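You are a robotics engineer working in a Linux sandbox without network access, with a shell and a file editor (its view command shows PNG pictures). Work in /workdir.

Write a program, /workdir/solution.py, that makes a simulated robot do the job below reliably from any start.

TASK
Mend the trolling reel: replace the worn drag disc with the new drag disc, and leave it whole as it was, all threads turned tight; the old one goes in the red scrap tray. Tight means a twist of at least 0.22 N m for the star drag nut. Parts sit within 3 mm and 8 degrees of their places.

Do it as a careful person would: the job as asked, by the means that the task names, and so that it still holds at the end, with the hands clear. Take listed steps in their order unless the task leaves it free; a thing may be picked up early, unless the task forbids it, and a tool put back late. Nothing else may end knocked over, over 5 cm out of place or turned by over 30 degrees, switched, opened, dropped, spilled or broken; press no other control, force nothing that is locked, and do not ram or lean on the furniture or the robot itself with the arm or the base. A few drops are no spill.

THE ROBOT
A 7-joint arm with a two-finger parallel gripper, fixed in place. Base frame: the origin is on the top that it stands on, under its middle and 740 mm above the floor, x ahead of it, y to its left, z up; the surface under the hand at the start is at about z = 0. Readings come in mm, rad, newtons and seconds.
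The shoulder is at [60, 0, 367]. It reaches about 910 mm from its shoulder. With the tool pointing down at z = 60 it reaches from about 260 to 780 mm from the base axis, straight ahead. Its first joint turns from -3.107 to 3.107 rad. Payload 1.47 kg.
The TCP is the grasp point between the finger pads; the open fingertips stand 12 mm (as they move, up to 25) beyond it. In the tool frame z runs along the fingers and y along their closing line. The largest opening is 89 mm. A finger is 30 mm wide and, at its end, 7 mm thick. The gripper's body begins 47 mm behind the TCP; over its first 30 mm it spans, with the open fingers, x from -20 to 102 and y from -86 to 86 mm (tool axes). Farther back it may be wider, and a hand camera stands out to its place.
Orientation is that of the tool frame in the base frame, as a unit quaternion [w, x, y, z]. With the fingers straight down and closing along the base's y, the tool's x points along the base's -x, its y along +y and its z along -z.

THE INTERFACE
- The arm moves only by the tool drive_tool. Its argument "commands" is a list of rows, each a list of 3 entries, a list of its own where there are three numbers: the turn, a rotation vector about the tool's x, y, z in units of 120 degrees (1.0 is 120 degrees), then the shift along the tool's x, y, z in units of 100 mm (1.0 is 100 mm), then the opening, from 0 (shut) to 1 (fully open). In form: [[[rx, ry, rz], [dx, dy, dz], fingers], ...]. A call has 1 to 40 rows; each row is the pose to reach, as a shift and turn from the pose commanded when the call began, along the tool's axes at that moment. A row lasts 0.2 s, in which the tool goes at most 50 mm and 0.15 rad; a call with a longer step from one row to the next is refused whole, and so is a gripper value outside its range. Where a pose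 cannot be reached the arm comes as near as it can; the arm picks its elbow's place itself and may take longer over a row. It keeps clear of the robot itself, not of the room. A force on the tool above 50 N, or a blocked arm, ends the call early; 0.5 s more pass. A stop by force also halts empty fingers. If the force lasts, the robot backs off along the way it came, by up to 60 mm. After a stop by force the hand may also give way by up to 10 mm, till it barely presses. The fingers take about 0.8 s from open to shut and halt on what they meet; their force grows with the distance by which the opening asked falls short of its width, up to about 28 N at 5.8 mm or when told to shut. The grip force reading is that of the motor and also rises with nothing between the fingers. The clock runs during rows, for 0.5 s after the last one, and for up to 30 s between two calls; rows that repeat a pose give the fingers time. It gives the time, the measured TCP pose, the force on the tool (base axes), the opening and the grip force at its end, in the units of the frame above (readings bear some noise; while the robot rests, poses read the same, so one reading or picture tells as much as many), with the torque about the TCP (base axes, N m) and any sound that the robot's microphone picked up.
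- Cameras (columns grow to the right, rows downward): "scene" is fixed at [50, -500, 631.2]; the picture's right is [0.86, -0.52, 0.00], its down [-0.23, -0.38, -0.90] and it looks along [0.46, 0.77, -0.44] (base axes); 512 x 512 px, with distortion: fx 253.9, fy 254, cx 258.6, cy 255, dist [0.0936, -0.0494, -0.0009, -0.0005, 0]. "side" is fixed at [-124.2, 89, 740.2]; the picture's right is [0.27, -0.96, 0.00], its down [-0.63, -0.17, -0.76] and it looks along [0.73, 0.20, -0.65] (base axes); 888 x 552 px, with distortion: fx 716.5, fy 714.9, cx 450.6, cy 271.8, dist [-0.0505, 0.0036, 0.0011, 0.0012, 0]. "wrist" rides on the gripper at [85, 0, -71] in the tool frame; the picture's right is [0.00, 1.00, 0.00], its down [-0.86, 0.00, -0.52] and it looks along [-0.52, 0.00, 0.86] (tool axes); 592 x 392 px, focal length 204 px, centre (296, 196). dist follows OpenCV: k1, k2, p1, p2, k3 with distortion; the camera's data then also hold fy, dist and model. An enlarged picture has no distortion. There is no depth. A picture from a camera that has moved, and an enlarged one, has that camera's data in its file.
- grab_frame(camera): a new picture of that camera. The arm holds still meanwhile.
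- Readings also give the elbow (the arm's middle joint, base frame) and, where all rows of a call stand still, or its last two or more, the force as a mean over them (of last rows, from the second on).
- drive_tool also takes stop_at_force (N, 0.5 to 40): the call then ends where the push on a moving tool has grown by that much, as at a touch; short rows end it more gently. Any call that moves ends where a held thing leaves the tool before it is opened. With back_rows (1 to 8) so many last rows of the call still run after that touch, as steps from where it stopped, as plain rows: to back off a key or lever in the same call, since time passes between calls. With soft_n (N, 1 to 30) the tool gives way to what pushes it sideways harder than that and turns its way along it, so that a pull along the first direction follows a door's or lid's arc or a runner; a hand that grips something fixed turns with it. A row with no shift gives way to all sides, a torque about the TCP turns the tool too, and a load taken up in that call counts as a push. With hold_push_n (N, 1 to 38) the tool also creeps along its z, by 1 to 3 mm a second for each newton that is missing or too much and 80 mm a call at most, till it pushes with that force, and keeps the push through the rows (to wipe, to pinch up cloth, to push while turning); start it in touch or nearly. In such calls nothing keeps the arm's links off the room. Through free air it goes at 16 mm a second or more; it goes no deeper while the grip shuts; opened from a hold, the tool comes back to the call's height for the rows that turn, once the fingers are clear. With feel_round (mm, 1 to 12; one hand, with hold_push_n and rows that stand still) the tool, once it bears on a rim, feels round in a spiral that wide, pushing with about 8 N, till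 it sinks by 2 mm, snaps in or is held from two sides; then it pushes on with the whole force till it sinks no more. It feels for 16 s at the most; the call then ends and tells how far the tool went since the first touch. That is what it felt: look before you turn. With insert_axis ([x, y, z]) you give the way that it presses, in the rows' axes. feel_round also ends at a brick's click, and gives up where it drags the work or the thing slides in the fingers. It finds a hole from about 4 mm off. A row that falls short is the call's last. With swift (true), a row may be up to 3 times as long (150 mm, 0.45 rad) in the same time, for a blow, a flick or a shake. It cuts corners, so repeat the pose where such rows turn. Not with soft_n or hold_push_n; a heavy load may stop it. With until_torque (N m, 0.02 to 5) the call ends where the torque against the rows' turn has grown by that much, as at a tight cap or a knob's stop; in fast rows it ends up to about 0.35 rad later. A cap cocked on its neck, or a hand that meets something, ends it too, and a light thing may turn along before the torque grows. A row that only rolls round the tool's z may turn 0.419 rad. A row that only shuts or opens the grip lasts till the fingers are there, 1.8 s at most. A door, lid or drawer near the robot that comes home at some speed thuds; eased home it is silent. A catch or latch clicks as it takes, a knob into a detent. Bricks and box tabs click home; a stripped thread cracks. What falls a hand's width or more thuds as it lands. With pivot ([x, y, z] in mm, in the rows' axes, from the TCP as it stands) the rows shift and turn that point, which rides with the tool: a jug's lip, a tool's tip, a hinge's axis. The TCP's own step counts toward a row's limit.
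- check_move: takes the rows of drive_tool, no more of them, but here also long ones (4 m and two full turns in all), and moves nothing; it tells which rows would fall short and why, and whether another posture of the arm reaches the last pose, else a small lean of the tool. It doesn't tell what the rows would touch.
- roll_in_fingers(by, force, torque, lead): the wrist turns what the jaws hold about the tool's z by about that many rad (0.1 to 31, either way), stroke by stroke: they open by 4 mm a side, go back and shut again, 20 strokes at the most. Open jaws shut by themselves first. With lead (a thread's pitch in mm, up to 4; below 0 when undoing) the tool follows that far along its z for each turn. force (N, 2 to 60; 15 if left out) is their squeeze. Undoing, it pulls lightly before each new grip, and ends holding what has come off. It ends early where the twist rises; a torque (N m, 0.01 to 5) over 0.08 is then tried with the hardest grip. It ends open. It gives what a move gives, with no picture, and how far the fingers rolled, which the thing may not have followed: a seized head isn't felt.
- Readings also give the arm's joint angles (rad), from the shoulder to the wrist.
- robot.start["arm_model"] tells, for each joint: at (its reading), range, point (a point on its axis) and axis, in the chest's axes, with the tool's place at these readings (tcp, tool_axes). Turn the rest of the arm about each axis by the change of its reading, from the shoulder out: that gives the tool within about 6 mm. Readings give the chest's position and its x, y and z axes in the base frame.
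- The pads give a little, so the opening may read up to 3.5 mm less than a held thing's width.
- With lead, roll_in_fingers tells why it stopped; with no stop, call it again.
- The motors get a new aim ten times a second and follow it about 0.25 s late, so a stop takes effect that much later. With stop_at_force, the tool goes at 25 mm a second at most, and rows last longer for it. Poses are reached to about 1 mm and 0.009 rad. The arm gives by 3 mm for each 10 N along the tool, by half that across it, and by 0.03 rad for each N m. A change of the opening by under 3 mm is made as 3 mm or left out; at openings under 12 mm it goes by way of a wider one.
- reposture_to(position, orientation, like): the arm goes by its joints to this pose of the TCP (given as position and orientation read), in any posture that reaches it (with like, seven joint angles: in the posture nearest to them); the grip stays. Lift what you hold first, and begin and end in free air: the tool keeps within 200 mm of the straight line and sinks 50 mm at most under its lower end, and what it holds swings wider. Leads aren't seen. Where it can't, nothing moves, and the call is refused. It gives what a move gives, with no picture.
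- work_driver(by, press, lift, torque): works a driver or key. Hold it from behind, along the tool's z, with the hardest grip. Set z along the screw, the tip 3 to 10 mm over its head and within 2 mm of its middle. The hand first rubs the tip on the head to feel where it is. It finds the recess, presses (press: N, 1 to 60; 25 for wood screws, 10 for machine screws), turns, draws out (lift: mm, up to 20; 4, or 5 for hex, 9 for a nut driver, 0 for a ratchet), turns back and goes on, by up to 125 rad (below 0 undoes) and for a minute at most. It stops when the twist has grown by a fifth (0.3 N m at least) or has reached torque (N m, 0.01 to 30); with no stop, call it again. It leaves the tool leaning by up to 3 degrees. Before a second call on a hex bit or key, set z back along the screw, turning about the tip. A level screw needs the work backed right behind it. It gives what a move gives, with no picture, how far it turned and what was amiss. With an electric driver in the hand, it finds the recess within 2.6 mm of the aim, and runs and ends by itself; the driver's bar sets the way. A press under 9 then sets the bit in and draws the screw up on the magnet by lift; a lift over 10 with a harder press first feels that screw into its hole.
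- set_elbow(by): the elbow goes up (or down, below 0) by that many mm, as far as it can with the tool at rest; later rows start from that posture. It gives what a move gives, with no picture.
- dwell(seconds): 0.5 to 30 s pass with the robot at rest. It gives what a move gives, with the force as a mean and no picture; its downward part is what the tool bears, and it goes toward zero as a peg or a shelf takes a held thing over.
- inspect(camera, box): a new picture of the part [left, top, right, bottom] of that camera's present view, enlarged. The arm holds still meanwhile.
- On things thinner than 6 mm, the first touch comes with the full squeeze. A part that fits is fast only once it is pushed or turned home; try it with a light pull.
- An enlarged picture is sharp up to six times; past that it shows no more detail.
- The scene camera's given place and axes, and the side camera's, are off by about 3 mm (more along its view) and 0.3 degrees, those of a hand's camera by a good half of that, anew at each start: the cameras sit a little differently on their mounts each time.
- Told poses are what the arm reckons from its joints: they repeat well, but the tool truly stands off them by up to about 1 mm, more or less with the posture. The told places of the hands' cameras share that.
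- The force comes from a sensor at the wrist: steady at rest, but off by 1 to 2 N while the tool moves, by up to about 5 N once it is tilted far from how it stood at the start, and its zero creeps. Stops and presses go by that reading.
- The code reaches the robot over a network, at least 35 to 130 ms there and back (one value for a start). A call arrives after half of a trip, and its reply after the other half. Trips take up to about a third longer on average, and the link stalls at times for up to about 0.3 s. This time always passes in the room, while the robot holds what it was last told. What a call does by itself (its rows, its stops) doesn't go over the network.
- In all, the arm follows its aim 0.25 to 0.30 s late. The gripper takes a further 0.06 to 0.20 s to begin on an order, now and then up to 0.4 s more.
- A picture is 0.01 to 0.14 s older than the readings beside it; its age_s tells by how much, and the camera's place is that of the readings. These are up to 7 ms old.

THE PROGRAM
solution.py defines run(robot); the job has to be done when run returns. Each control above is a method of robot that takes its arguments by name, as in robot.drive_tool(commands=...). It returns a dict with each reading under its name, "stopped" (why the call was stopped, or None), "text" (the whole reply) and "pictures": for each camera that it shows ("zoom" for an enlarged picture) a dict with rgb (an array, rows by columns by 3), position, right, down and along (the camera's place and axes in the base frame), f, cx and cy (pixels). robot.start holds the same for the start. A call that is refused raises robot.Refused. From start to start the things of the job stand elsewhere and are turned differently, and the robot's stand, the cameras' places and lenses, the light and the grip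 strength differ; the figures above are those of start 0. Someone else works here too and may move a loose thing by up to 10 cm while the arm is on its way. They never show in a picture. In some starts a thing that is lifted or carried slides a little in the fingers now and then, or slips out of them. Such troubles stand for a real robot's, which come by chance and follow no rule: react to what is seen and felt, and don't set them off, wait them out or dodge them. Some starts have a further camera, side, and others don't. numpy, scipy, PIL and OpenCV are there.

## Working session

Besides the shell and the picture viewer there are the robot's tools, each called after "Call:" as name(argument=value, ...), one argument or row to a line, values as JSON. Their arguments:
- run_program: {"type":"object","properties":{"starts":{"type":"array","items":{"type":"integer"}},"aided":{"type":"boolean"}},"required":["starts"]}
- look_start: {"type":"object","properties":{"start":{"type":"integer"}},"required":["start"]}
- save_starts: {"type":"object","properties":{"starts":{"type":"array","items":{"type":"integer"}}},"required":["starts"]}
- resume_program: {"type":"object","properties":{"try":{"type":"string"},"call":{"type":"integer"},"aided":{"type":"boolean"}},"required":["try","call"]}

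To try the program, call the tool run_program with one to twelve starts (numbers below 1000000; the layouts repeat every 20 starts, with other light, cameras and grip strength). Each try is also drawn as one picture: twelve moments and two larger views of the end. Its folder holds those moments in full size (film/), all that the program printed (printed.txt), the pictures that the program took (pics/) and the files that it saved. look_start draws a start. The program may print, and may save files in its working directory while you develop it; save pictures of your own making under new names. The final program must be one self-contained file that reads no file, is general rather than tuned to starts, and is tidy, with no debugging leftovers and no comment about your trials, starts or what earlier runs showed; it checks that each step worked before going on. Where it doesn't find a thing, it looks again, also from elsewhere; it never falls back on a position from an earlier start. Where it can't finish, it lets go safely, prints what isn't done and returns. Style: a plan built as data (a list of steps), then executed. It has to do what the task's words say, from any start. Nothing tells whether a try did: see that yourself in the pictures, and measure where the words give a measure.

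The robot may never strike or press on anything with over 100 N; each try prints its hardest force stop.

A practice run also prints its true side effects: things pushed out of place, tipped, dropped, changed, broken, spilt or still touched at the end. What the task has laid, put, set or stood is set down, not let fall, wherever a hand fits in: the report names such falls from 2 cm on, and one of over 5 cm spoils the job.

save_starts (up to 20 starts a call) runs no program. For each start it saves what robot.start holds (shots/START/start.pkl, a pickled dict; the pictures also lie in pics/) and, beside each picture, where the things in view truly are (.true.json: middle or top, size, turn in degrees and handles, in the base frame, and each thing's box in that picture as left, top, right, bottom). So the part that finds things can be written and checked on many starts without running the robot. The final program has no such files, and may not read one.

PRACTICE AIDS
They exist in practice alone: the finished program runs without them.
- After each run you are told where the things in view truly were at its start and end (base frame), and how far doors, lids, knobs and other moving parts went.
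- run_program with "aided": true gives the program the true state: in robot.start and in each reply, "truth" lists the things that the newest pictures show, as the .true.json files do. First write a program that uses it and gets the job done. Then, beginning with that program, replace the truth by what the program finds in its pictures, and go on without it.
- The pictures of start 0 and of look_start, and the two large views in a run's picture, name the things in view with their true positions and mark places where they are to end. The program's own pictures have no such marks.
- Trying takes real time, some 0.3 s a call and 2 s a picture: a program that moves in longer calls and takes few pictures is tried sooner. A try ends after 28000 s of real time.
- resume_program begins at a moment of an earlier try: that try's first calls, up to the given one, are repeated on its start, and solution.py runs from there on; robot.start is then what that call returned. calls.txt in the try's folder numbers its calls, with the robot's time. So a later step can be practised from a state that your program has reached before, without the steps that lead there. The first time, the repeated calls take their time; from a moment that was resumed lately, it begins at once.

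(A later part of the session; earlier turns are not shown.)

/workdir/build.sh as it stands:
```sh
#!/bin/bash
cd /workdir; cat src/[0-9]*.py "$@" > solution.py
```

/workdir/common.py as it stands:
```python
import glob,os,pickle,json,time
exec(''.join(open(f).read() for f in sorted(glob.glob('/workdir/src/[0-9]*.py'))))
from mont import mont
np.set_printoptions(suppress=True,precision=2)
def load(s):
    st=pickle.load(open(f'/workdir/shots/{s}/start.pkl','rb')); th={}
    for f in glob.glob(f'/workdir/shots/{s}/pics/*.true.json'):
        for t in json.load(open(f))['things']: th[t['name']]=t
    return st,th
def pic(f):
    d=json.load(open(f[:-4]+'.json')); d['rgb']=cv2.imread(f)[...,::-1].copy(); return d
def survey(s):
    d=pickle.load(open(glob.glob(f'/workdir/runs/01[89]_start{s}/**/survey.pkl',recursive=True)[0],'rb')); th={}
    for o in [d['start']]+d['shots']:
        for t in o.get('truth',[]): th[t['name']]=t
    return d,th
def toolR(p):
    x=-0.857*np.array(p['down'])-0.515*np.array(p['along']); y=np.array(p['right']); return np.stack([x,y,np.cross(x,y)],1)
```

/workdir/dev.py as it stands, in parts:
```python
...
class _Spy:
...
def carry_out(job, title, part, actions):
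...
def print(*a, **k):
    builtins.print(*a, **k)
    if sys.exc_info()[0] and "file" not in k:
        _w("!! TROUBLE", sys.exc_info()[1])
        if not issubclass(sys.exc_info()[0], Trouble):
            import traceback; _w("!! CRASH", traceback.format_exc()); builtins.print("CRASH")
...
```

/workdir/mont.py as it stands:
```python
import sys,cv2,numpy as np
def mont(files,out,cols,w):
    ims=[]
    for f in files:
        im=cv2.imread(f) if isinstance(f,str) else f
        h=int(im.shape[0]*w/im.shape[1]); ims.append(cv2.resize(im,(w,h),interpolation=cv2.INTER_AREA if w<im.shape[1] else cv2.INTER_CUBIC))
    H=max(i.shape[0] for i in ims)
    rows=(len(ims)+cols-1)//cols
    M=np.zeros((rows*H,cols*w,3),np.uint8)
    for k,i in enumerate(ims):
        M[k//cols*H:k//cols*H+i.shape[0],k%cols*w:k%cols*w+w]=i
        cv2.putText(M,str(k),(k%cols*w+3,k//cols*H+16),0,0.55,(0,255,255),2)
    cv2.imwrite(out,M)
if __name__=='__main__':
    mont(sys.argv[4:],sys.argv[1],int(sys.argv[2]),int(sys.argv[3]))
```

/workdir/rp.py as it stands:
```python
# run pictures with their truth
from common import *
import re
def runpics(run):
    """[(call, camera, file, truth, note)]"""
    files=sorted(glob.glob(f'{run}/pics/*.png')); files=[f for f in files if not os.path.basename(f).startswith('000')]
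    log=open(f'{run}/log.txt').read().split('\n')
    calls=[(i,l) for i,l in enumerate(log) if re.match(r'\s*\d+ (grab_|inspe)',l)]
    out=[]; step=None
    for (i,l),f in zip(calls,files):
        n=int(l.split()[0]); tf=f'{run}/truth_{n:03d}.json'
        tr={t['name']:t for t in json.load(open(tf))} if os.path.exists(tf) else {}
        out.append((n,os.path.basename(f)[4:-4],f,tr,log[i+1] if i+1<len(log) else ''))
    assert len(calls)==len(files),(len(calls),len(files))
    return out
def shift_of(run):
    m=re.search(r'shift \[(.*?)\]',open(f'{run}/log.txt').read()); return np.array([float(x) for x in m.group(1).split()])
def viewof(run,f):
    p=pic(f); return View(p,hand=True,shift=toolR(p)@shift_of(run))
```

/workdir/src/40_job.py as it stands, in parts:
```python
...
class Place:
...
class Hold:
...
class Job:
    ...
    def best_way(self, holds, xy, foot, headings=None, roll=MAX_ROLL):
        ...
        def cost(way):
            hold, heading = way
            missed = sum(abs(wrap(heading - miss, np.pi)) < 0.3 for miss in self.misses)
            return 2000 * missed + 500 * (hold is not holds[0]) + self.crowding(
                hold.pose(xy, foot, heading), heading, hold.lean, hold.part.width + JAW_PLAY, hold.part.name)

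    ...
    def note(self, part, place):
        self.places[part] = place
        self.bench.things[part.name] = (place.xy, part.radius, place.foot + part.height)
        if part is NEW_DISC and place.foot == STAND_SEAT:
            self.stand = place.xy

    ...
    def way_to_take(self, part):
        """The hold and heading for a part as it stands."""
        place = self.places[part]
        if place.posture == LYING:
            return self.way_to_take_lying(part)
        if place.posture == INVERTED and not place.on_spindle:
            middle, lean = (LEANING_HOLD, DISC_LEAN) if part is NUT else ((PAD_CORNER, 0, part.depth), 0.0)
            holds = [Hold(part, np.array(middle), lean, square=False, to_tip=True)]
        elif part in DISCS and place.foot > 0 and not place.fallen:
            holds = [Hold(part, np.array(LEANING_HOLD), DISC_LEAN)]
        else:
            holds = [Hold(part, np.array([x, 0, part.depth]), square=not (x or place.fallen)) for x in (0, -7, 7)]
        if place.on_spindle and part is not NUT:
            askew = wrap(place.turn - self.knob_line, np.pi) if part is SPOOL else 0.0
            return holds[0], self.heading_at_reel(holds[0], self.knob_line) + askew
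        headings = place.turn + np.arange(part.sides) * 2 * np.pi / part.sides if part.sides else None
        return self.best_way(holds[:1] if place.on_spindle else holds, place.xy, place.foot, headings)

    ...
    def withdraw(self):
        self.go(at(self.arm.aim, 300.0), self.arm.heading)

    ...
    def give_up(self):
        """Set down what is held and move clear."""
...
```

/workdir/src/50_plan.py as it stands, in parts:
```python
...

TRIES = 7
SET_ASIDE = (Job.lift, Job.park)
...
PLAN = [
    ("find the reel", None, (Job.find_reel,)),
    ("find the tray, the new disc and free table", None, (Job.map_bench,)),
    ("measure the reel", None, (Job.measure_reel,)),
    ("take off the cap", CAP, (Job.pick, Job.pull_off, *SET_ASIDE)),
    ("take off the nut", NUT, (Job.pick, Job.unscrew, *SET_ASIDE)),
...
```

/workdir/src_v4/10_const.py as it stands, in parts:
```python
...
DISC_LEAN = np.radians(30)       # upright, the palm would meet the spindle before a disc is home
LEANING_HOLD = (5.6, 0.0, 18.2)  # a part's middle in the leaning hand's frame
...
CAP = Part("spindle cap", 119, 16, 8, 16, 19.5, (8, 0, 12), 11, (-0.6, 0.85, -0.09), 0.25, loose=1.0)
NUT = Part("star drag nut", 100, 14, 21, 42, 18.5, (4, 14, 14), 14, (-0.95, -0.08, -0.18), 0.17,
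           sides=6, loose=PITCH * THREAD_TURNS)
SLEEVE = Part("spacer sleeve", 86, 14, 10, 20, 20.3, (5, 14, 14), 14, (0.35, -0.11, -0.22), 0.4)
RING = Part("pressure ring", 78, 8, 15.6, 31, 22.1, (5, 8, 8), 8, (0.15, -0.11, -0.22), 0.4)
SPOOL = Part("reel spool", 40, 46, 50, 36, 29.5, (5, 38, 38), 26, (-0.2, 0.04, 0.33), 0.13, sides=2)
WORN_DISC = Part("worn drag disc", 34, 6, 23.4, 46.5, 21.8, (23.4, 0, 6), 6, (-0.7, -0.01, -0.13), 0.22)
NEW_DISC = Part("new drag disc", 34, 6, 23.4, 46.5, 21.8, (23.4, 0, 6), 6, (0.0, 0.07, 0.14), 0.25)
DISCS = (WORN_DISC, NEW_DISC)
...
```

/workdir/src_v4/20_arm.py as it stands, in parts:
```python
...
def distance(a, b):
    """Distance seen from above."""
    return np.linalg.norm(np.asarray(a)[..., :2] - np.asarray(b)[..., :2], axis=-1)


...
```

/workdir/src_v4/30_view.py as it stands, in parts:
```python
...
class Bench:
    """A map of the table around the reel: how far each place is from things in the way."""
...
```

View /workdir/v/m.png

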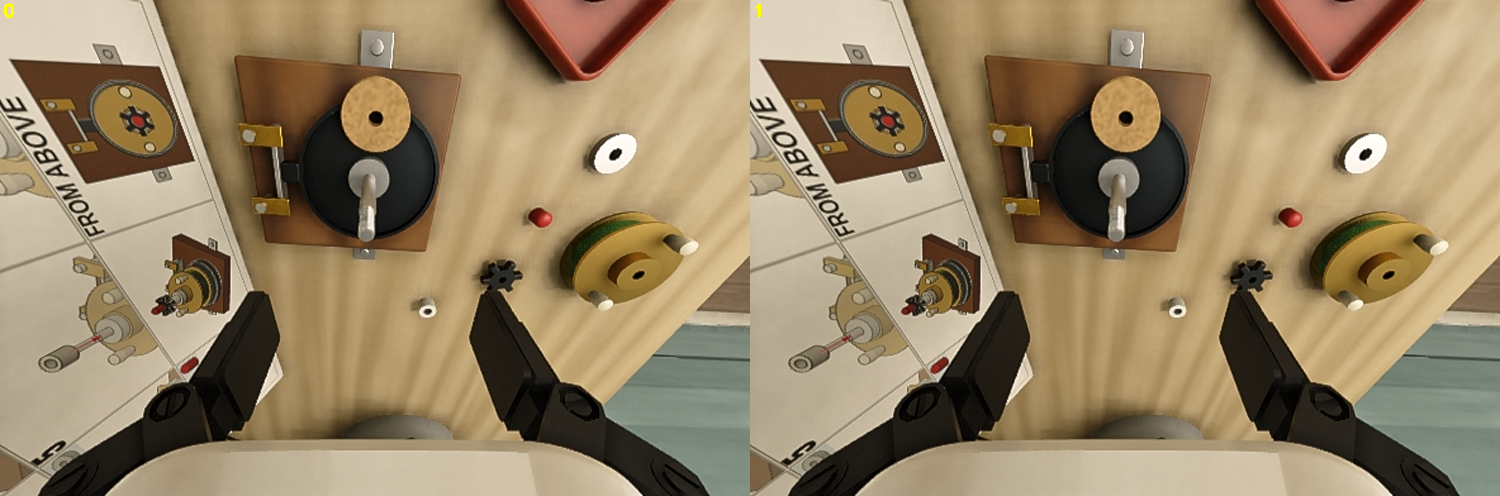

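```bash
cd /workdir; python3 - <<'E'
p='src/40_job.py'; s=open(p).read()
s=s.replace("return 2000 * missed + 500","return 20000 * missed + 500")
s=s.replace("""for x in (0, -7, 7)]
""","""for x in (0, -7, 7)]
            if part in DISCS and place.foot > 0:
                holds.append(Hold(part, np.array(LEANING_HOLD), DISC_LEAN, square=False))
""")
s=s.replace("""        headings = place.turn + np.arange(part.sides) * 2 * np.pi / part.sides if part.sides else None
""","""        sides = 12 if part is NUT and place.fallen and self.misses else part.sides  # at need, between the spokes
        headings = place.turn + np.arange(sides) * 2 * np.pi / sides if sides else None
""")
open(p,'w').write(s)
p='src/50_plan.py'; s=open(p).read()
s=s.replace("TRIES = 7","TRIES = 9")
open(p,'w').write(s)
E
ls runs/043_start192/state* runs/043_start194/state* | tail -30; grep -n "== \|DROP" runs/043_start192/log.txt | tail -5; ./lg.sh 043_start192 "screw the nut" "" 100 | sed -n 8,18p; ./lg.sh 043_start194 "fit the new" "" 100 | sed -n 8,20p
```

```text
runs/043_start192/state_016.pkl
runs/043_start192/state_044.pkl
runs/043_start192/state_112.pkl
runs/043_start192/state_121.pkl
runs/043_start192/state_130.pkl
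runs/043_start192/state_139.pkl
runs/043_start192/state_153.pkl
runs/043_start192/state_166.pkl
runs/043_start192/state_178.pkl
runs/043_start192/state_188.pkl
runs/043_start192/state_307.pkl
runs/043_start192/state_323.pkl
runs/043_start194/state_016.pkl
runs/043_start194/state_026.pkl
runs/043_start194/state_094.pkl
runs/043_start194/state_103.pkl
runs/043_start194/state_112.pkl
runs/043_start194/state_121.pkl
runs/043_start194/state_135.pkl
230:== fit the pressure ring
258:   DROP pressure ring at [329. 285. 171.] spindle [329. 285.]
397:== fit the sleeve
417:== screw the nut tight
427:   DROP star drag nut at [348. 175. 170.] spindle [329. 285.]
 327 d9 sf=4 t694 p[360.9,102.2,25.2] F[-0.7,0.5,0.1] Tz0.00 w55.5
 328 d1  t696 p[361.0,102.3,25.4] F[-0.8,0.3,0.3] Tz-0.01 w42.2
 329 d4 sf=10 t698 p[361.3,102.2,40.9] F[-0.6,0.4,0.1] Tz-0.02 w42.2
   DROP star drag nut at [348. 175. 170.] spindle [329. 285.]
 330 d7  t700 p[347.8,175.6,170.8] F[-1.0,-0.1,-0.1] Tz-0.01 w53.6 | heard: thud
 331 d1  t702 p[348.2,175.9,170.9] F[-0.8,0.1,0.2] Tz0.00 w0.0
 332 d1  t702 p[348.2,175.9,170.9] F[-0.9,0.1,0.0] Tz0.00 w0.0
!! TROUBLE the star drag nut slipped out of the fingers
 333 pic wrist | new  [330,285,37] y-69 t0; spool [330,285,63] y1 t0; ring [330,285,82] y116 t0; sle
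 334 d1  t704 p[348.2,175.9,170.9] F[-0.8,0.2,-0.1] Tz0.00 w14.1
 335 d7  t706 p[286.1,205.7,165.2] F[-0.9,0.3,0.2] Tz-0.02 w88.9
 139 d23  t300 p[552.1,-441.4,63.1] F[1.4,0.2,-0.8] Tz-0.11 w60.5
 140 d9 sf=4 t302 p[552.4,-441.8,35.4] F[1.4,0.1,-0.6] Tz-0.10 w60.5
 141 d1  t304 p[552.3,-441.7,35.4] F[1.3,0.2,-0.5] Tz-0.09 w46.0
 142 d3 sf=10 t306 p[552.6,-441.6,50.4] F[1.3,-0.1,-1.1] Tz-0.10 w46.0
 143 check7  | every row is in reach
   HEADING -70 (bearing -40) [ 5.6  0.  18.2]
   DROP new drag disc at [ 454. -336.  166.] spindle [ 436. -314.]
 144 d22  t311 p[453.4,-337.0,166.2] F[-0.2,0.4,0.8] Tz0.00 w58.0 | heard: thud
 145 d1  t313 p[453.6,-336.7,166.0] F[-0.2,0.2,0.6] Tz-0.01 w0.0
 146 d1  t314 p[453.6,-336.7,166.1] F[-0.3,0.3,0.6] Tz-0.01 w0.0
!! TROUBLE the new drag disc slipped out of the fingers
 147 pic wrist | new  [465,-348,33] y-150 t15; spool [195,-450,23] y-73 t0; ring [308,-482,4] y-63 t
 148 d1  t315 p[453.6,-336.7,166.0] F[-0.2,0.3,0.7] Tz0.00 w14.0
```

```bash
cd /workdir; cat > res2.py <<'E'

def run(robot):
    import pickle
    r = _Spy(robot); pos = np.array(robot.start["position"])
    f, title, part, steps = min(CASES, key=lambda c: distance(c[0], pos))[1:]
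    st = pickle.load(open("/workdir/runs/" + f, "rb")); job = Job(r)
    parts = {p.name: p for p in (CAP, NUT, SLEEVE, RING, SPOOL, WORN_DISC, NEW_DISC)}
    job.places = {parts[k]: Place(**v) for k, v in st.pop("places").items()}
    job.bench = Bench.__new__(Bench); job.bench.__dict__.update(st.pop("bench")); st.pop("armstate")
    job.__dict__.update(st); job.note(part, Place(pos[:2], 0.0, fallen=True))
    for step in PLAN[[t for t, *_ in PLAN].index(title):][:steps]:
        if not carry_out(job, *step):
            job.give_up(); print("Not done:", step[0]); return
    job.withdraw(); print("done")
CASES = [((348, 176), "043_start192/state_323.pkl", "screw the nut tight", NUT, 1),
         ((454, -337), "043_start194/state_135.pkl", "fit the new disc", NEW_DISC, 1)]
E
./build.sh dev.py res2.py
```

```text
(no output)
```

Call:
resume_program(
  try="043_start194",
  call=146,
  aided=true,
)

```text
start 194: the program ran to its end; ended at 902 s after 247 calls; force stops 1, the hardest at 77 N; side effects: none; picture: runs/044_start194/film.png
truly, at the start (base frame, mm): new drag disc middle [551.0, -446.0, 17.0], turned -33.0 degrees; reel spool middle [435.0, -315.0, 63.0], turned -45.0 degrees; pressure ring middle [435.0, -315.0, 82.0], turned -45.0 degrees; spacer sleeve middle [435.0, -315.0, 93.0], turned -45.0 degrees; star drag nut middle [435.0, -315.0, 107.0], turned -45.0 degrees; spindle cap middle [435.0, -315.0, 127.0], turned -45.0 degrees; red scrap tray inside top [435.0, -517.0, 4.0], turned -78.0 degrees
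truly, at the end (base frame, mm): new drag disc middle [521.0, -425.0, 3.0], turned 124.0 degrees; reel spool middle [195.0, -450.0, 23.0], turned -73.0 degrees; pressure ring middle [308.0, -482.0, 4.0], turned -63.0 degrees; spacer sleeve middle [267.0, -259.0, 7.0], turned -51.0 degrees; star drag nut middle [252.0, -347.0, 7.0], turned -1.0 degrees; spindle cap middle [292.0, -410.0, 8.0], turned -60.0 degrees; worn drag disc middle [438.0, -517.0, 7.0], turned 35.0 degrees; red scrap tray inside top [435.0, -517.0, 4.0], turned -78.0 degrees; peg stand middle [568.0, -460.0, 12.0], turned -33.0 degrees; red scrap tray middle [435.0, -517.0, 11.0], turned -78.0 degrees; leaflet middle [550.0, -43.0, 133.0], turned -32.0 degrees
fit the new disc: the new drag disc does not go down its peg
fit the new disc: the fingers shut on 0 mm, not on the new drag disc
fit the new disc: the fingers shut on 0 mm, not on the new drag disc
fit the new disc: the fingers shut on 0 mm, not on the new drag disc
fit the new disc: the fingers shut on 0 mm, not on the new drag disc
fit the new disc: the arm was stopped: stopped in row 14: the force on the tool passed its limit at 77 N (the readings are from after the stop); the commanded pose is now the measured one
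fit the new disc: the arm fell short
fit the new disc: the new drag disc is not to be seen
fit the new disc: the fingers shut on 0 mm, not on the new drag disc
Not done: fit the new disc
```

Call:
resume_program(
  try="043_start192",
  call=332,
  aided=true,
)

```text
start 192: the program ran to its end; ended at 905 s after 86 calls; force stops 0; side effects: none; picture: runs/045_start192/film.png
truly, at the start (base frame, mm): new drag disc middle [512.0, 275.0, 17.0], turned -29.0 degrees; reel spool middle [330.0, 285.0, 63.0], turned 0.0 degrees; pressure ring middle [330.0, 285.0, 82.0], turned 0.0 degrees; spacer sleeve middle [330.0, 285.0, 93.0], turned 0.0 degrees; star drag nut middle [330.0, 285.0, 107.0], turned 0.0 degrees; spindle cap middle [330.0, 285.0, 127.0], turned 0.0 degrees; red scrap tray inside top [635.0, 281.0, 4.0], turned -8.0 degrees; peg stand middle [512.0, 275.0, 12.0], turned -29.0 degrees
truly, at the end (base frame, mm): new drag disc middle [330.0, 285.0, 37.0], turned -69.0 degrees; reel spool middle [330.0, 285.0, 63.0], turned 1.0 degrees; pressure ring middle [330.0, 285.0, 82.0], turned 116.0 degrees; spacer sleeve middle [330.0, 285.0, 93.0], turned 0.0 degrees; star drag nut middle [316.0, 201.0, 7.0], turned 57.0 degrees; spindle cap middle [427.0, 142.0, 8.0], turned 121.0 degrees; worn drag disc middle [634.0, 286.0, 7.0], turned 123.0 degrees; red scrap tray inside top [635.0, 281.0, 4.0], turned -8.0 degrees; peg stand middle [512.0, 275.0, 12.0], turned -29.0 degrees; leaflet middle [263.0, 494.0, 133.0], turned 3.0 degrees; red scrap tray middle [635.0, 281.0, 11.0], turned -8.0 degrees
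screw the nut tight: the fingers shut on 0 mm, not on the star drag nut
screw the nut tight: the fingers shut on 0 mm, not on the star drag nut
screw the nut tight: the fingers shut on 0 mm, not on the star drag nut
screw the nut tight: the fingers shut on 0 mm, not on the star drag nut
screw the nut tight: the fingers shut on 0 mm, not on the star drag nut
screw the nut tight: the fingers shut on 0 mm, not on the star drag nut
screw the nut tight: the fingers shut on 0 mm, not on the star drag nut
screw the nut tight: the fingers shut on 0 mm, not on the star drag nut
screw the nut tight: the fingers shut on 0 mm, not on the star drag nut
Not done: screw the nut tight
```

```bash
cd /workdir; sed 's/j3,7/j/; s/ | .* y-\?[0-9]* t[0-9]*$//' runs/044_start194/log.txt | cut -c1-175 | head -130
```

```text
== fit the new disc
   1 drive6  t315 p[400.3,-290.3,164.9] F[0.5,0.0,-0.1] Tz-0.01 w88.8 j -0.2 -0.0 j5,6 0.1 0.6
   2 grab_ camera=wrist
   SPOT new drag disc 2.16 (array([ 465., -347.]), 18.0, 0)
   FOUND new drag disc [ 465.8 -345.4] foot 18.0 turn 0 posture 0
   3 check4  | every row is in reach
   HEADING -85 (bearing -40) [ 5.6  0.  18.2]
   4 drive9  t318 p[466.5,-349.8,165.0] F[-0.4,0.4,1.0] Tz-0.03 w60.8 j -0.2 0.4 j5,6 0.4 1.4
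   5 drive36 stop_at=4 t325 p[467.1,-349.7,49.3] F[-0.8,0.6,1.7] Tz-0.04 w61.2 j -0.2 0.4 j5,6 0.5 1.3 | stopped in row 32: the force on the tool changed by as much as was ask
   6 drive1 stop_at=10 t326 p[466.9,-349.9,50.5] F[-0.5,0.2,0.8] Tz-0.04 w60.8 j -0.2 0.4 j5,6 0.5 1.3
   7 drive1  t328 p[466.5,-350.3,51.9] F[-1.9,-0.2,3.2] Tz-0.03 w46.8 j -0.2 0.4 j5,6 0.5 1.3
   8 drive24 stop_at=10 t334 p[465.9,-349.9,166.4] F[-0.4,0.4,0.6] Tz-0.03 w46.8 j -0.2 0.5 j5,6 0.4 1.4
   9 check4  | every row is in reach
   HEADING -156 (bearing -66) [ 5.6  0.  18.2]
  10 drive15  t337 p[183.9,-283.6,51.3] F[0.4,0.0,-0.2] Tz0.01 w46.8 j -0.5 0.2 j5,6 1.2 0.7
  11 drive24 stop_at=3 t340 p[184.0,-283.8,27.9] F[0.3,0.1,0.6] Tz0.01 w46.8 j -0.4 0.2 j5,6 1.3 0.7 | stopped in row 8: the force on the tool changed by as much as was asked;
  12 drive1  t341 p[184.0,-283.8,27.9] F[0.3,0.0,0.4] Tz0.01 w46.8 j -0.4 0.2 j5,6 1.3 0.7
  13 drive1  t342 p[184.0,-283.8,27.8] F[0.3,-0.1,-0.2] Tz0.01 w60.8 j -0.4 0.2 j5,6 1.3 0.7
  14 drive5  t344 p[183.4,-283.8,164.8] F[0.4,0.0,-0.1] Tz0.01 w60.8 j -0.6 0.8 j5,6 0.6 0.8
  15 drive27  t350 p[125.3,-313.1,164.7] F[0.6,0.2,-0.1] Tz0.00 w88.8 j -0.8 -1.6 j5,6 -0.3 0.6
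  16 grab_ camera=wrist
   SPOT new drag disc 2.62 (array([ 187., -283.]), 0.0, 0)
   FOUND new drag disc [ 186.8 -283. ] foot 0.0 turn 0 posture 0
   HEADING -66 (bearing -66) [ 0.   0.  21.8]
  17 drive18  t354 p[187.2,-282.8,53.0] F[0.7,0.2,0.0] Tz-0.02 w60.8 j -0.2 -0.4 j5,6 0.5 0.1
  18 drive9 stop_at=4 t356 p[187.4,-283.1,25.2] F[0.5,0.1,-0.1] Tz-0.01 w60.8 j 0.0 -0.4 j5,6 0.6 0.0
  19 drive1  t358 p[187.3,-282.7,25.1] F[0.6,0.1,0.0] Tz-0.01 w47.6 j 0.0 -0.4 j5,6 0.6 0.0
  20 drive3 stop_at=10 t360 p[186.8,-282.9,39.5] F[0.4,0.1,-0.2] Tz0.00 w47.6 j -0.1 -0.4 j5,6 0.6 0.1
   HEADING -58 (bearing -43) [ 0.   0.  21.8]
  21 drive20  t364 p[543.1,-448.4,62.0] F[0.4,0.3,-0.2] Tz-0.01 w47.6 j -0.2 0.1 j5,6 0.3 0.8
  22 drive16 stop_at=4 t366 p[543.3,-449.3,48.7] F[0.5,0.2,0.3] Tz0.00 w47.6 j -0.2 0.1 j5,6 0.3 0.8 | stopped in row 5: the force on the tool changed by as much as was asked;
  23 drive1  t367 p[543.3,-449.2,48.7] F[0.3,0.2,0.3] Tz-0.01 w47.6 j -0.2 0.1 j5,6 0.3 0.8
  24 drive3 hold_pu=6 feel_ro=4 t383 p[535.9,-446.9,42.7] F[0.5,0.3,-0.1] Tz-0.01 w47.6 j -0.2 0.1 j5,6 0.3 0.8 | the tool went since the first touch: [-7.6,2.5,-6.1] / stoppe
  25 drive1  t384 p[536.6,-447.4,43.7] F[0.6,0.3,-0.1] Tz-0.01 w47.6 j -0.2 0.1 j5,6 0.3 0.8
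  26 drive1 stop_at=10 t384 p[536.7,-447.5,45.6] F[0.6,0.3,-0.1] Tz-0.01 w47.6 j -0.2 0.1 j5,6 0.3 0.8
  27 drive13 stop_at=4 t386 p[537.4,-448.5,42.3] F[0.6,0.2,0.1] Tz0.00 w47.6 j -0.2 0.1 j5,6 0.3 0.8 | stopped in row 6: the force on the tool changed by as much as was asked;
  28 drive1  t387 p[536.3,-447.8,42.1] F[0.5,0.2,0.1] Tz0.00 w47.6 j -0.2 0.1 j5,6 0.3 0.8
!! TROUBLE the new drag disc does not go down its peg
  29 grab_ camera=wrist
  30 drive26 stop_at=15 t393 p[536.1,-447.5,169.6] F[0.6,0.2,-0.1] Tz-0.01 w47.6 j -0.3 0.1 j5,6 0.2 1.0
   HEADING -66 (bearing -66) [ 0.   0.  21.8]
  31 drive15  t397 p[187.2,-283.4,54.7] F[0.6,0.2,-0.1] Tz-0.01 w47.6 j -0.2 -0.4 j5,6 0.6 0.1
  32 drive24 stop_at=3 t399 p[187.8,-283.4,33.0] F[0.7,0.2,-0.1] Tz-0.01 w47.6 j -0.1 -0.5 j5,6 0.7 0.0 | stopped in row 7: the force on the tool changed by as much as was ask
  33 drive1  t400 p[187.8,-283.6,33.2] F[0.6,0.2,-0.1] Tz-0.01 w47.6 j -0.1 -0.5 j5,6 0.7 0.0
  34 drive1  t401 p[187.8,-283.6,33.2] F[0.6,0.0,0.0] Tz-0.01 w60.5 j -0.1 -0.5 j5,6 0.7 0.0
  35 drive5  t403 p[187.9,-283.8,165.5] F[0.3,0.3,-0.2] Tz-0.01 w60.5 j -0.7 0.2 j5,6 -0.3 0.6
  36 drive14  t406 p[125.0,-313.8,164.9] F[0.6,0.1,0.0] Tz-0.01 w88.8 j -1.1 -1.5 j5,6 -0.5 0.6
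  37 grab_ camera=wrist
   SPOT new drag disc 2.58 (array([ 189., -285.]), 0.0, 0)
   FOUND new drag disc [ 189.1 -284.8] foot 0.0 turn 0 posture 0
   HEADING -66 (bearing -66) [ 0.   0.  21.8]
  38 drive18  t410 p[188.8,-285.2,52.9] F[0.6,0.1,0.1] Tz0.00 w60.8 j -0.3 -0.5 j5,6 0.7 0.1
  39 drive9 stop_at=4 t413 p[188.9,-285.0,24.6] F[0.6,0.2,0.2] Tz0.00 w60.8 j -0.1 -0.7 j5,6 0.9 0.1
  40 drive1  t415 p[189.0,-285.1,24.8] F[0.5,0.2,0.5] Tz0.00 w47.2 j -0.1 -0.7 j5,6 0.9 0.1
  41 drive3 stop_at=10 t416 p[189.6,-285.2,40.0] F[0.9,0.1,-0.1] Tz0.00 w47.2 j -0.2 -0.6 j5,6 0.8 0.1
   HEADING -58 (bearing -43) [ 0.   0.  21.8]
  42 drive20  t421 p[543.3,-449.0,61.4] F[0.6,0.2,0.0] Tz-0.01 w47.2 j -0.4 0.0 j5,6 0.4 0.9
  43 drive16 stop_at=4 t422 p[544.3,-449.4,48.5] F[0.8,0.2,0.6] Tz0.01 w47.2 j -0.4 0.0 j5,6 0.5 0.9 | stopped in row 6: the force on the tool changed by as much as was asked;
  44 drive1  t423 p[543.4,-448.9,48.7] F[0.8,0.2,0.1] Tz0.00 w47.2 j -0.4 0.0 j5,6 0.5 0.9
  45 drive3 hold_pu=6 feel_ro=4 t427 p[544.3,-450.4,41.9] F[0.6,0.2,0.7] Tz0.00 w47.2 j -0.4 0.0 j5,6 0.5 0.9 | the tool went since the first touch: [-0.2,-0.4,-6.4] / stopped
  46 drive1  t428 p[544.4,-450.4,41.9] F[0.6,0.4,0.4] Tz0.00 w47.2 j -0.4 0.0 j5,6 0.5 0.9
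  47 drive1 stop_at=10 t429 p[544.3,-450.2,43.9] F[0.7,0.2,-0.2] Tz0.00 w47.2 j -0.4 0.0 j5,6 0.5 0.9
  48 drive11 stop_at=4 t430 p[544.2,-450.3,42.0] F[0.5,0.3,0.3] Tz0.00 w47.2 j -0.4 0.0 j5,6 0.5 0.9 | stopped in row 4: the force on the tool changed by as much as was asked;
  49 drive1  t431 p[544.3,-450.3,42.0] F[0.7,0.3,-0.1] Tz0.00 w47.2 j -0.4 0.0 j5,6 0.5 0.9
  50 drive3 hold_pu=6 feel_ro=4 t448 p[542.8,-451.3,36.5] F[1.2,2.7,6.0] Tz0.07 w46.8 j -0.4 0.0 j5,6 0.5 0.8 | the tool went since the first touch: [-2.1,-0.5,-5.5]
  51 drive1 stop_at=10 t449 p[541.7,-452.0,36.5] F[1.9,0.3,2.8] Tz0.00 w46.8 j -0.4 0.0 j5,6 0.5 0.8
  52 drive6 stop_at=4 t451 p[540.6,-452.0,36.7] F[0.5,0.1,1.4] Tz-0.01 w46.8 j -0.4 0.0 j5,6 0.5 0.9 | stopped in row 4: the force on the tool changed by as much as was asked;
  53 drive1  t452 p[540.6,-451.9,36.7] F[0.7,-0.1,0.4] Tz-0.01 w46.8 j -0.4 0.0 j5,6 0.5 0.9
  54 drive1  t453 p[540.5,-451.9,36.6] F[0.6,0.2,-0.1] Tz0.00 w60.8 j -0.4 0.0 j5,6 0.5 0.9
  55 drive6  t455 p[542.0,-451.2,164.7] F[0.7,0.2,-0.1] Tz0.00 w60.8 j -0.4 0.1 j5,6 0.4 1.1
  56 drive3  t456 p[491.1,-400.4,164.8] F[0.6,0.1,-0.1] Tz0.00 w88.8 j -0.4 -0.2 j5,6 0.3 0.9
  57 grab_ camera=wrist
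   SPOT new drag disc 1.09 (array([ 538., -450.]), 14.0, 0)
   FOUND new drag disc [ 536.7 -449.5] foot 14.0 turn 0 posture 0
  58 check6  | every row is in reach
   HEADING -163 (bearing -43) [ 5.6  0.  18.2]
  59 drive23  t462 p[531.2,-451.5,63.0] F[0.6,-0.2,-0.2] Tz0.03 w60.8 j -0.4 1.2 j5,6 1.2 0.8
  60 drive9 stop_at=4 t465 p[531.2,-450.9,36.0] F[0.6,-0.1,-0.3] Tz0.02 w60.8 j -0.4 1.1 j5,6 1.2 0.8
  61 drive1  t466 p[531.4,-453.3,39.2] F[0.0,-1.0,5.7] Tz0.01 w0.0 j -0.4 1.1 j5,6 1.2 0.8
!! TROUBLE the fingers shut on 0 mm, not on the new drag disc
  62 grab_ camera=wrist
  63 drive1  t468 p[531.1,-453.1,39.5] F[0.7,-0.4,0.6] Tz0.02 w14.0 j -0.4 1.1 j5,6 1.2 0.8
  64 drive26 stop_at=15 t474 p[531.7,-451.1,165.1] F[0.5,-0.1,-0.4] Tz0.01 w14.0 j -0.5 1.3 j5,6 1.1 0.9
  65 drive19  t479 p[485.3,-401.3,165.8] F[0.6,0.1,0.1] Tz0.00 w88.8 j -0.4 -0.2 j5,6 0.3 0.9
  66 grab_ camera=wrist
   SPOT new drag disc 1.02 (array([ 535., -430.]), 14.0, 0)
   FOUND new drag disc [ 534.8 -428.1] foot 14.0 turn 0 posture 0
  67 check6  | every row is in reach
   HEADING 78 (bearing -42) [ 5.6  0.  18.2]
  68 drive23  t485 p[535.2,-423.8,63.6] F[1.6,0.0,-0.9] Tz-0.12 w60.8 j -0.3 -1.4 j5,6 -0.6 0.5
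  69 drive9 stop_at=4 t487 p[535.0,-424.3,35.5] F[1.6,0.1,-0.8] Tz-0.11 w60.8 j -0.3 -1.4 j5,6 -0.6 0.5
  70 drive1  t489 p[535.1,-424.3,35.3] F[1.6,0.2,-0.8] Tz-0.12 w0.0 j -0.3 -1.4 j5,6 -0.6 0.5
!! TROUBLE the fingers shut on 0 mm, not on the new drag disc
  71 grab_ camera=wrist
  72 drive1  t491 p[535.2,-424.3,35.4] F[1.6,0.1,-0.9] Tz-0.12 w14.0 j -0.3 -1.4 j5,6 -0.6 0.5
  73 drive26 stop_at=15 t497 p[535.3,-423.8,165.0] F[1.7,0.2,-0.9] Tz-0.12 w14.0 j -0.3 -1.5 j5,6 -0.5 0.7
  74 drive19  t501 p[482.6,-381.7,165.1] F[0.7,0.1,0.0] Tz0.00 w88.8 j -0.4 -0.2 j5,6 0.3 0.8
  75 grab_ camera=wrist
   SPOT new drag disc 2.47 (array([ 521., -425.]), 0.0, 0)
   FOUND new drag disc [ 521.5 -425. ] foot 0.0 turn 0 posture 0
   HEADING -43 (bearing -43) [ 0.   0.  21.8]
  76 drive3  t503 p[521.4,-425.1,165.1] F[0.9,0.1,0.0] Tz-0.01 w60.8 j -0.4 -0.2 j5,6 0.3 1.0
  77 drive36 stop_at=4 t511 p[521.1,-425.2,28.9] F[0.8,0.3,0.0] Tz0.00 w60.8 j -0.3 -0.2 j5,6 0.4 0.7
  78 drive7 stop_at=4 t513 p[521.3,-425.6,20.7] F[1.7,-0.5,2.3] Tz-0.01 w61.2 j -0.3 -0.2 j5,6 0.4 0.7
  79 drive1  t515 p[521.9,-426.2,23.0] F[0.1,1.1,7.7] Tz-0.01 w48.0 j -0.3 -0.2 j5,6 0.4 0.7
  80 drive31 stop_at=10 t522 p[521.3,-425.2,170.0] F[0.6,0.3,-0.1] Tz0.00 w48.0 j -0.4 -0.2 j5,6 0.3 1.0
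   HEADING -66 (bearing -66) [ 0.   0.  21.8]
  81 drive15  t526 p[187.1,-282.2,55.2] F[0.6,0.3,0.1] Tz0.00 w48.0 j -0.3 -0.5 j5,6 0.7 0.1
  82 drive24 stop_at=3 t529 p[187.2,-282.4,23.2] F[0.6,0.2,0.2] Tz0.00 w48.0 j -0.1 -0.7 j5,6 0.9 0.0 | stopped in row 14: the force on the tool changed by as much as was aske
  83 drive1  t530 p[187.2,-282.4,23.2] F[0.6,0.1,0.3] Tz0.00 w48.0 j -0.1 -0.7 j5,6 0.9 0.0
  84 drive1  t531 p[187.2,-282.3,23.2] F[0.7,0.2,0.1] Tz0.00 w60.8 j -0.1 -0.7 j5,6 0.9 0.0
  85 drive5  t533 p[187.7,-282.2,165.0] F[0.5,0.3,0.1] Tz-0.01 w60.8 j -0.8 0.3 j5,6 -0.4 0.6
  86 drive14  t536 p[124.4,-313.0,164.9] F[0.7,0.4,0.0] Tz0.00 w88.8 j -1.2 -1.3 j5,6 -0.7 0.7
  87 grab_ camera=wrist
   SPOT new drag disc 2.59 (array([ 188., -281.]), 0.0, 0)
   FOUND new drag disc [ 187.3 -281. ] foot 0.0 turn 0 posture 0
   HEADING -66 (bearing -66) [ 0.   0.  21.8]
  88 drive18  t541 p[186.8,-281.3,52.4] F[0.6,0.4,0.1] Tz0.00 w60.8 j -0.3 -0.6 j5,6 0.8 0.1
  89 drive9 stop_at=4 t543 p[186.6,-281.1,24.5] F[0.7,0.3,0.1] Tz0.00 w60.8 j -0.1 -0.8 j5,6 1.0 0.1
  90 drive1  t545 p[186.7,-281.1,24.6] F[0.6,0.3,0.2] Tz0.00 w0.0 j -0.1 -0.8 j5,6 1.0 0.1
!! TROUBLE the fingers shut on 0 mm, not on the new drag disc
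  91 grab_ camera=wrist
  92 drive1  t546 p[186.4,-281.1,25.2] F[-0.3,-0.6,2.4] Tz0.01 w13.7 j -0.1 -0.8 j5,6 1.0 0.1
  93 drive29 stop_at=15 t553 p[187.6,-281.1,165.0] F[0.5,0.6,0.1] Tz-0.01 w14.0 j -0.8 0.3 j5,6 -0.4 0.6
  94 drive14  t557 p[124.7,-311.8,165.2] F[0.6,0.4,0.2] Tz0.00 w88.4 j -1.3 -1.3 j5,6 -0.7 0.7
  95 grab_ camera=wrist
   SPOT new drag disc 0.07 (array([ 172., -264.]), 0.0, 0)
  96 drive18  t561 p[187.7,-280.9,269.8] F[0.5,0.4,0.1] Tz0.00 w88.4 j -0.5 0.3 j5,6 -0.3 1.0
  97 grab_ camera=wrist
   SPOT new drag disc 2.33 (array([ 119., -279.]), 0.0, 0)
```

```bash
cd /workdir; grep -E "HEADING|FOUND|stop_at=4" runs/045_start192/log.txt | cut -c1-100
```

```text
   FOUND star drag nut [314.7 201.5] foot 0.0 turn -4 posture 0
   HEADING -64 (bearing 38) [-7.   0.  18.5]
   8 drive36 stop_at=4 t723 p[318.6,195.2,39.7] F[-1.0,0.0,1.2] Tz0.01 w55.5 j3,7 2.4 0.8 j5,6 1.3 0
   FOUND star drag nut [314.5 201.4] foot 0.0 turn -4 posture 0
   HEADING -64 (bearing 38) [-7.   0.  18.5]
  17 drive36 stop_at=4 t744 p[317.5,195.1,39.6] F[-1.1,0.1,0.4] Tz-0.01 w55.5 j3,7 2.4 0.8 j5,6 1.3 
   FOUND star drag nut [314.9 201.4] foot 0.0 turn -5 posture 0
   HEADING -65 (bearing 38) [-7.   0.  18.5]
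  26 drive36 stop_at=4 t766 p[317.7,196.3,39.7] F[-1.1,0.3,0.5] Tz-0.01 w55.5 j3,7 2.5 0.9 j5,6 1.2 
   FOUND star drag nut [314.6 201.4] foot 0.0 turn -4 posture 0
   HEADING -64 (bearing 38) [-7.   0.  18.5]
  35 drive36 stop_at=4 t787 p[317.7,196.1,39.7] F[-0.6,0.1,0.1] Tz-0.01 w55.9 j3,7 2.6 0.9 j5,6 1.2 
   FOUND star drag nut [314.3 201.3] foot 0.0 turn -4 posture 0
   HEADING -64 (bearing 38) [-7.   0.  18.5]
  44 drive36 stop_at=4 t808 p[317.2,195.5,39.4] F[-0.7,-0.4,0.5] Tz-0.02 w55.9 j3,7 2.6 0.9 j5,6 1.1
   FOUND star drag nut [314.4 201.2] foot 0.0 turn -4 posture 0
   HEADING -64 (bearing 38) [-7.   0.  18.5]
  53 drive36 stop_at=4 t829 p[317.7,195.6,39.4] F[-1.1,-0.4,1.2] Tz-0.01 w55.5 j3,7 0.5 2.6 j5,6 -1.
   FOUND star drag nut [314.5 201.5] foot 0.0 turn -4 posture 0
   HEADING -64 (bearing 38) [-7.   0.  18.5]
  62 drive36 stop_at=4 t850 p[317.5,195.3,39.4] F[-0.6,0.0,-0.1] Tz-0.01 w55.9 j3,7 2.6 0.9 j5,6 1.1
   FOUND star drag nut [314.6 201.1] foot 0.0 turn -4 posture 0
   HEADING -64 (bearing 38) [-7.   0.  18.5]
  71 drive36 stop_at=4 t872 p[317.8,194.8,39.4] F[-0.9,-0.4,2.2] Tz-0.03 w55.9 j3,7 0.5 2.6 j5,6 -1.
   FOUND star drag nut [314.9 200.7] foot 0.0 turn -4 posture 0
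   HEADING -64 (bearing 38) [-7.   0.  18.5]
  80 drive36 stop_at=4 t894 p[317.9,194.7,39.4] F[-1.1,-0.5,2.1] Tz-0.01 w55.5 j3,7 0.5 2.6 j5,6 -1.
```

```bash
cd /workdir; sed 's/j3,7/j/; s/ | .* y-\?[0-9]* t[0-9]*$//' runs/044_start194/log.txt | cut -c1-165 | sed -n 131,185p; grep -o "j3,7 .* j5,6 [-0-9. ]*" runs/045_start192/log.txt | head -30 | tr '\n' ';'
```

```text
  98 drive16  t565 p[188.5,-266.5,164.5] F[0.7,0.5,0.3] Tz-0.01 w88.4 j -0.2 1.9 j5,6 -0.1 0.6
  99 grab_ camera=wrist
   SPOT new drag disc 2.63 (array([ 118., -279.]), 0.0, 0)
   FOUND new drag disc [ 118.7 -278.2] foot 0.0 turn 0 posture 0
   HEADING -93 (bearing -78) [ 0.   0.  21.8]
 100 drive16  t570 p[118.8,-278.3,53.2] F[0.5,0.4,0.2] Tz0.00 w60.5 j -0.2 -0.3 j5,6 0.7 0.1
 101 drive9 stop_at=4 t572 p[119.2,-278.1,25.0] F[0.5,0.4,0.2] Tz-0.01 w60.5 j 0.1 -0.4 j5,6 0.9 -0.0
 102 drive1  t574 p[118.6,-278.7,25.2] F[0.3,0.3,0.6] Tz0.00 w46.8 j 0.1 -0.4 j5,6 0.9 -0.0
 103 drive3 stop_at=10 t575 p[118.9,-277.9,39.6] F[0.5,0.3,-0.1] Tz-0.01 w46.8 j -0.0 -0.4 j5,6 0.8 0.0
   HEADING -57 (bearing -42) [ 0.   0.  21.8]
 104 drive22  t580 p[534.7,-427.9,61.1] F[0.5,0.2,0.1] Tz-0.01 w46.8 j -0.3 0.1 j5,6 0.4 0.8
 105 drive16 stop_at=4 t584 p[535.2,-428.4,31.0] F[0.1,0.4,0.8] Tz0.00 w46.8 j -0.3 0.1 j5,6 0.4 0.8 | stopped in row 16: the force on the tool changed by as much as
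 106 drive1  t585 p[534.5,-427.8,31.0] F[0.5,0.1,0.3] Tz-0.01 w46.8 j -0.3 0.1 j5,6 0.4 0.8
 107 drive1  t587 p[534.9,-427.9,31.0] F[0.5,0.2,0.2] Tz-0.01 w60.8 j -0.3 0.1 j5,6 0.4 0.8
 108 drive5  t588 p[534.8,-428.2,165.3] F[0.6,0.3,0.1] Tz-0.01 w60.8 j -0.4 0.1 j5,6 0.3 1.0
 109 drive4  t590 p[483.4,-381.1,165.4] F[0.5,0.3,0.2] Tz0.00 w88.8 j -0.3 -0.2 j5,6 0.2 0.8
 110 grab_ camera=wrist
   SPOT new drag disc 1.03 (array([ 535., -430.]), 14.0, 0)
   FOUND new drag disc [ 534.9 -428.5] foot 14.0 turn 0 posture 0
 111 check6  | every row is in reach
   HEADING 78 (bearing -42) [ 5.6  0.  18.2]
 112 drive23  t596 p[536.0,-424.0,63.1] F[1.4,0.3,-0.5] Tz-0.09 w60.8 j -0.3 -1.4 j5,6 -0.6 0.5
 113 drive9 stop_at=4 t598 p[535.5,-424.9,35.6] F[1.6,0.2,-0.6] Tz-0.12 w60.8 j -0.3 -1.4 j5,6 -0.6 0.5
 114 drive1  t600 p[535.7,-424.9,35.9] F[1.5,0.2,-0.6] Tz-0.12 w0.0 j -0.3 -1.4 j5,6 -0.6 0.5
!! TROUBLE the fingers shut on 0 mm, not on the new drag disc
 115 grab_ camera=wrist
 116 drive1  t602 p[535.7,-424.9,35.9] F[1.5,0.2,-0.6] Tz-0.11 w14.0 j -0.3 -1.4 j5,6 -0.6 0.5
 117 drive26 stop_at=15 t608 p[536.2,-424.1,165.2] F[1.5,0.3,-0.8] Tz-0.11 w14.0 j -0.2 -1.5 j5,6 -0.6 0.7
 118 drive19  t612 p[482.3,-381.9,164.9] F[0.5,0.3,0.1] Tz0.00 w88.8 j -0.4 -0.2 j5,6 0.3 0.8
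 119 grab_ camera=wrist
   SPOT new drag disc 0.92 (array([ 520., -426.]), 14.0, 0)
 120 drive7  t615 p[520.7,-415.3,269.5] F[0.5,0.2,0.0] Tz-0.01 w88.8 j -0.4 -0.1 j5,6 0.2 1.2
 121 grab_ camera=wrist
   SPOT new drag disc 2.30 (array([ 519., -427.]), 0.0, 0)
 122 drive5  t617 p[467.5,-378.8,165.6] F[0.7,0.3,0.1] Tz0.00 w88.8 j -0.4 -0.2 j5,6 0.2 0.8
 123 grab_ camera=wrist
   SPOT new drag disc 0.93 (array([ 519., -427.]), 14.0, 0)
 124 drive22  t623 p[520.4,-414.8,270.2] F[0.6,0.5,-0.1] Tz0.00 w88.8 j -0.0 -2.1 j5,6 0.0 1.1
 125 grab_ camera=wrist
   SPOT new drag disc 2.61 (array([ 519., -425.]), 0.0, 0)
 126 drive18  t628 p[511.5,-417.9,165.3] F[0.6,0.4,0.1] Tz0.00 w88.8 j -0.4 -0.2 j5,6 0.3 0.9
 127 grab_ camera=wrist
   SPOT new drag disc 0.85 (array([ 523., -429.]), 14.0, 0)
 128 drive22  t634 p[520.6,-415.5,270.4] F[0.6,0.4,0.1] Tz0.00 w88.8 j -0.8 1.8 j5,6 0.5 1.2
 129 grab_ camera=wrist
   SPOT new drag disc 0.88 (array([ 583., -206.]), 14.0, 0)
 130 drive29  t641 p[526.3,-246.8,165.0] F[0.5,0.2,0.0] Tz-0.01 w88.8 j -0.2 -1.2 j5,6 0.1 0.7
 131 grab_ camera=wrist
   SPOT new drag disc 0.00 None
 132 drive19  t646 p[520.0,-415.5,379.7] F[0.4,0.3,0.1] Tz-0.01 w88.8 j -0.4 -0.1 j5,6 0.2 1.5
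 133 grab_ camera=wrist
   SPOT new drag disc 2.27 (array([ 521., -427.]), 0.0, 0)
 134 drive7  t649 p[469.9,-378.4,165.2] F[0.4,0.3,0.1] Tz-0.01 w88.8 j -0.4 -0.2 j5,6 0.3 0.8
 135 grab_ camera=wrist
   SPOT new drag disc 0.92 (array([ 519., -427.]), 14.0, 0)
j3,7 0.5 -1.4 j5,6 0.3 0.6;j3,7 0.8 -0.4 j5,6 0.4 1.0;j3,7 1.2 0.6 j5,6 0.9 0.8;j3,7 1.3 1.2 j5,6 0.7 0.7;j3,7 2.4 0.8 j5,6 1.3 0.4 ;j3,7 2.4 0.8 j5,6 1.3 0.4;j3,7 2.4 0.8 j5,6 1.3 0.4;j3,7 2.4 0.8 j5,6 1.3 0.4;j3,7 1.3 1.2 j5,6 0.7 0.7;j3,7 1.1 0.7 j5,6 0.7 0.7;j3,7 1.3 1.3 j5,6 0.7 0.7;j3,7 2.4 0.8 j5,6 1.3 0.3 ;j3,7 2.4 0.9 j5,6 1.2 0.3;j3,7 2.4 0.9 j5,6 1.2 0.3;j3,7 2.4 0.9 j5,6 1.2 0.3;j3,7 1.3 1.3 j5,6 0.7 0.7;j3,7 1.1 0.7 j5,6 0.7 0.7;j3,7 1.3 1.3 j5,6 0.7 0.7;j3,7 2.5 0.9 j5,6 1.2 0.3 ;j3,7 2.5 0.9 j5,6 1.2 0.3;j3,7 2.5 0.9 j5,6 1.2 0.3;j3,7 2.5 0.9 j5,6 1.2 0.3;j3,7 1.2 1.3 j5,6 0.6 0.7;j3,7 1.0 0.7 j5,6 0.7 0.7;j3,7 1.2 1.3 j5,6 0.6 0.7;j3,7 2.6 0.9 j5,6 1.2 0.3 ;j3,7 2.6 0.9 j5,6 1.2 0.3;j3,7 2.6 0.9 j5,6 1.2 0.3;j3,7 2.6 0.9 j5,6 1.2 0.3;j3,7 1.2 1.3 j5,6 0.6 0.6;
```

```bash
cd /workdir; sed 's/j3,7/j/; s/ | .* y-\?[0-9]* t[0-9]*$//' runs/044_start194/log.txt | cut -c1-165 | grep -B14 -A8 "77 N (the" | head -40; python3 - <<'E'
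from rp import *
from mont import mont
P=runpics('runs/044_start194')
for n,cam,f,tr,nx in P:
    if n in (2,29,57,110,129,131): print(n,{k:(v['centre'],v['tilt']) for k,v in tr.items() if k in ('peg stand','new drag disc','leaflet')})
mont([f for n,cam,f,tr,nx in P if n in (2,57,110,131)],'v/m.png',2,600)
E
```

```text
   SPOT new drag disc 1.21 (array([ 519., -425.]), 0.0, 0)
 154 drive8  t692 p[467.2,-377.2,164.5] F[0.6,0.2,0.0] Tz0.00 w88.8 j -0.5 -0.2 j5,6 0.3 0.8
 155 grab_ camera=wrist
   SPOT new drag disc 0.93 (array([ 519., -426.]), 14.0, 0)
 156 drive13  t696 p[368.0,-537.5,379.8] F[0.4,0.3,-0.2] Tz0.00 w88.8 j -0.6 -0.2 j5,6 0.3 1.5
 157 grab_ camera=wrist
   SPOT new drag disc 0.88 (array([ 581., -202.]), 14.0, 0)
 158 drive15  t701 p[524.9,-243.2,165.0] F[0.2,0.3,0.1] Tz0.00 w88.8 j -0.3 -1.2 j5,6 0.1 0.7
 159 grab_ camera=wrist
   SPOT new drag disc 0.00 None
 160 drive20  t706 p[466.3,-469.1,379.4] F[0.4,0.2,0.2] Tz0.00 w88.8 j -0.5 -0.2 j5,6 0.3 1.5
 161 grab_ camera=wrist
   SPOT new drag disc 0.81 (array([863.,  67.]), 14.0, 0)
 162 drive19  t710 p[729.3,-119.4,242.4] F[-2.7,-2.4,3.5] Tz0.10 w88.0 j -0.2 -0.1 j5,6 0.2 1.2 | stops so far: 1,the hardest at 77 N / stopped in row 14: the force 
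!! TROUBLE the arm was stopped: stopped in row 14: the force on the tool passed its limit at 77 N (the readings are from after the stop); the commanded pose is now t
 163 grab_ camera=wrist
 164 drive16  t714 p[432.3,-307.1,388.7] F[0.6,0.2,0.0] Tz-0.01 w88.8 j -0.4 0.0 j5,6 -0.0 1.3 | stops so far: 1,the hardest at 77 N
!! TROUBLE the arm fell short
 165 grab_ camera=wrist
 166 drive3  t716 p[435.7,-313.8,379.6] F[0.3,0.3,0.0] Tz0.00 w88.8 j -0.4 -0.0 j5,6 0.0 1.3 | stops so far: 1,the hardest at 77 N
 167 drive7  t718 p[482.3,-381.2,165.0] F[0.3,0.5,0.2] Tz-0.01 w88.8 j -0.3 -0.2 j5,6 0.2 0.8 | stops so far: 1,the hardest at 77 N
 168 grab_ camera=wrist
   SPOT new drag disc 0.92 (array([ 520., -426.]), 14.0, 0)
2 {'new drag disc': ([465.0, -348.0, 33.0], 15), 'leaflet': ([517.0, -77.0, 133.0], 0), 'peg stand': ([551.0, -446.0, 12.0], 0)}
29 {'new drag disc': ([537.0, -448.0, 21.0], 27), 'peg stand': ([558.0, -452.0, 12.0], 0), 'leaflet': ([517.0, -77.0, 133.0], 0)}
57 {'new drag disc': ([537.0, -450.0, 11.0], 20), 'peg stand': ([565.0, -459.0, 12.0], 0), 'leaflet': ([517.0, -77.0, 133.0], 0)}
110 {'new drag disc': ([535.0, -429.0, 7.0], 10), 'peg stand': ([567.0, -459.0, 12.0], 0), 'leaflet': ([517.0, -77.0, 133.0], 0)}
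129 {'new drag disc': ([519.0, -426.0, 3.0], 0), 'peg stand': ([568.0, -460.0, 12.0], 0), 'leaflet': ([517.0, -77.0, 133.0], 0)}
131 {'new drag disc': ([519.0, -426.0, 3.0], 0), 'leaflet': ([517.0, -77.0, 133.0], 0), 'peg stand': ([568.0, -460.0, 12.0], 0)}
```

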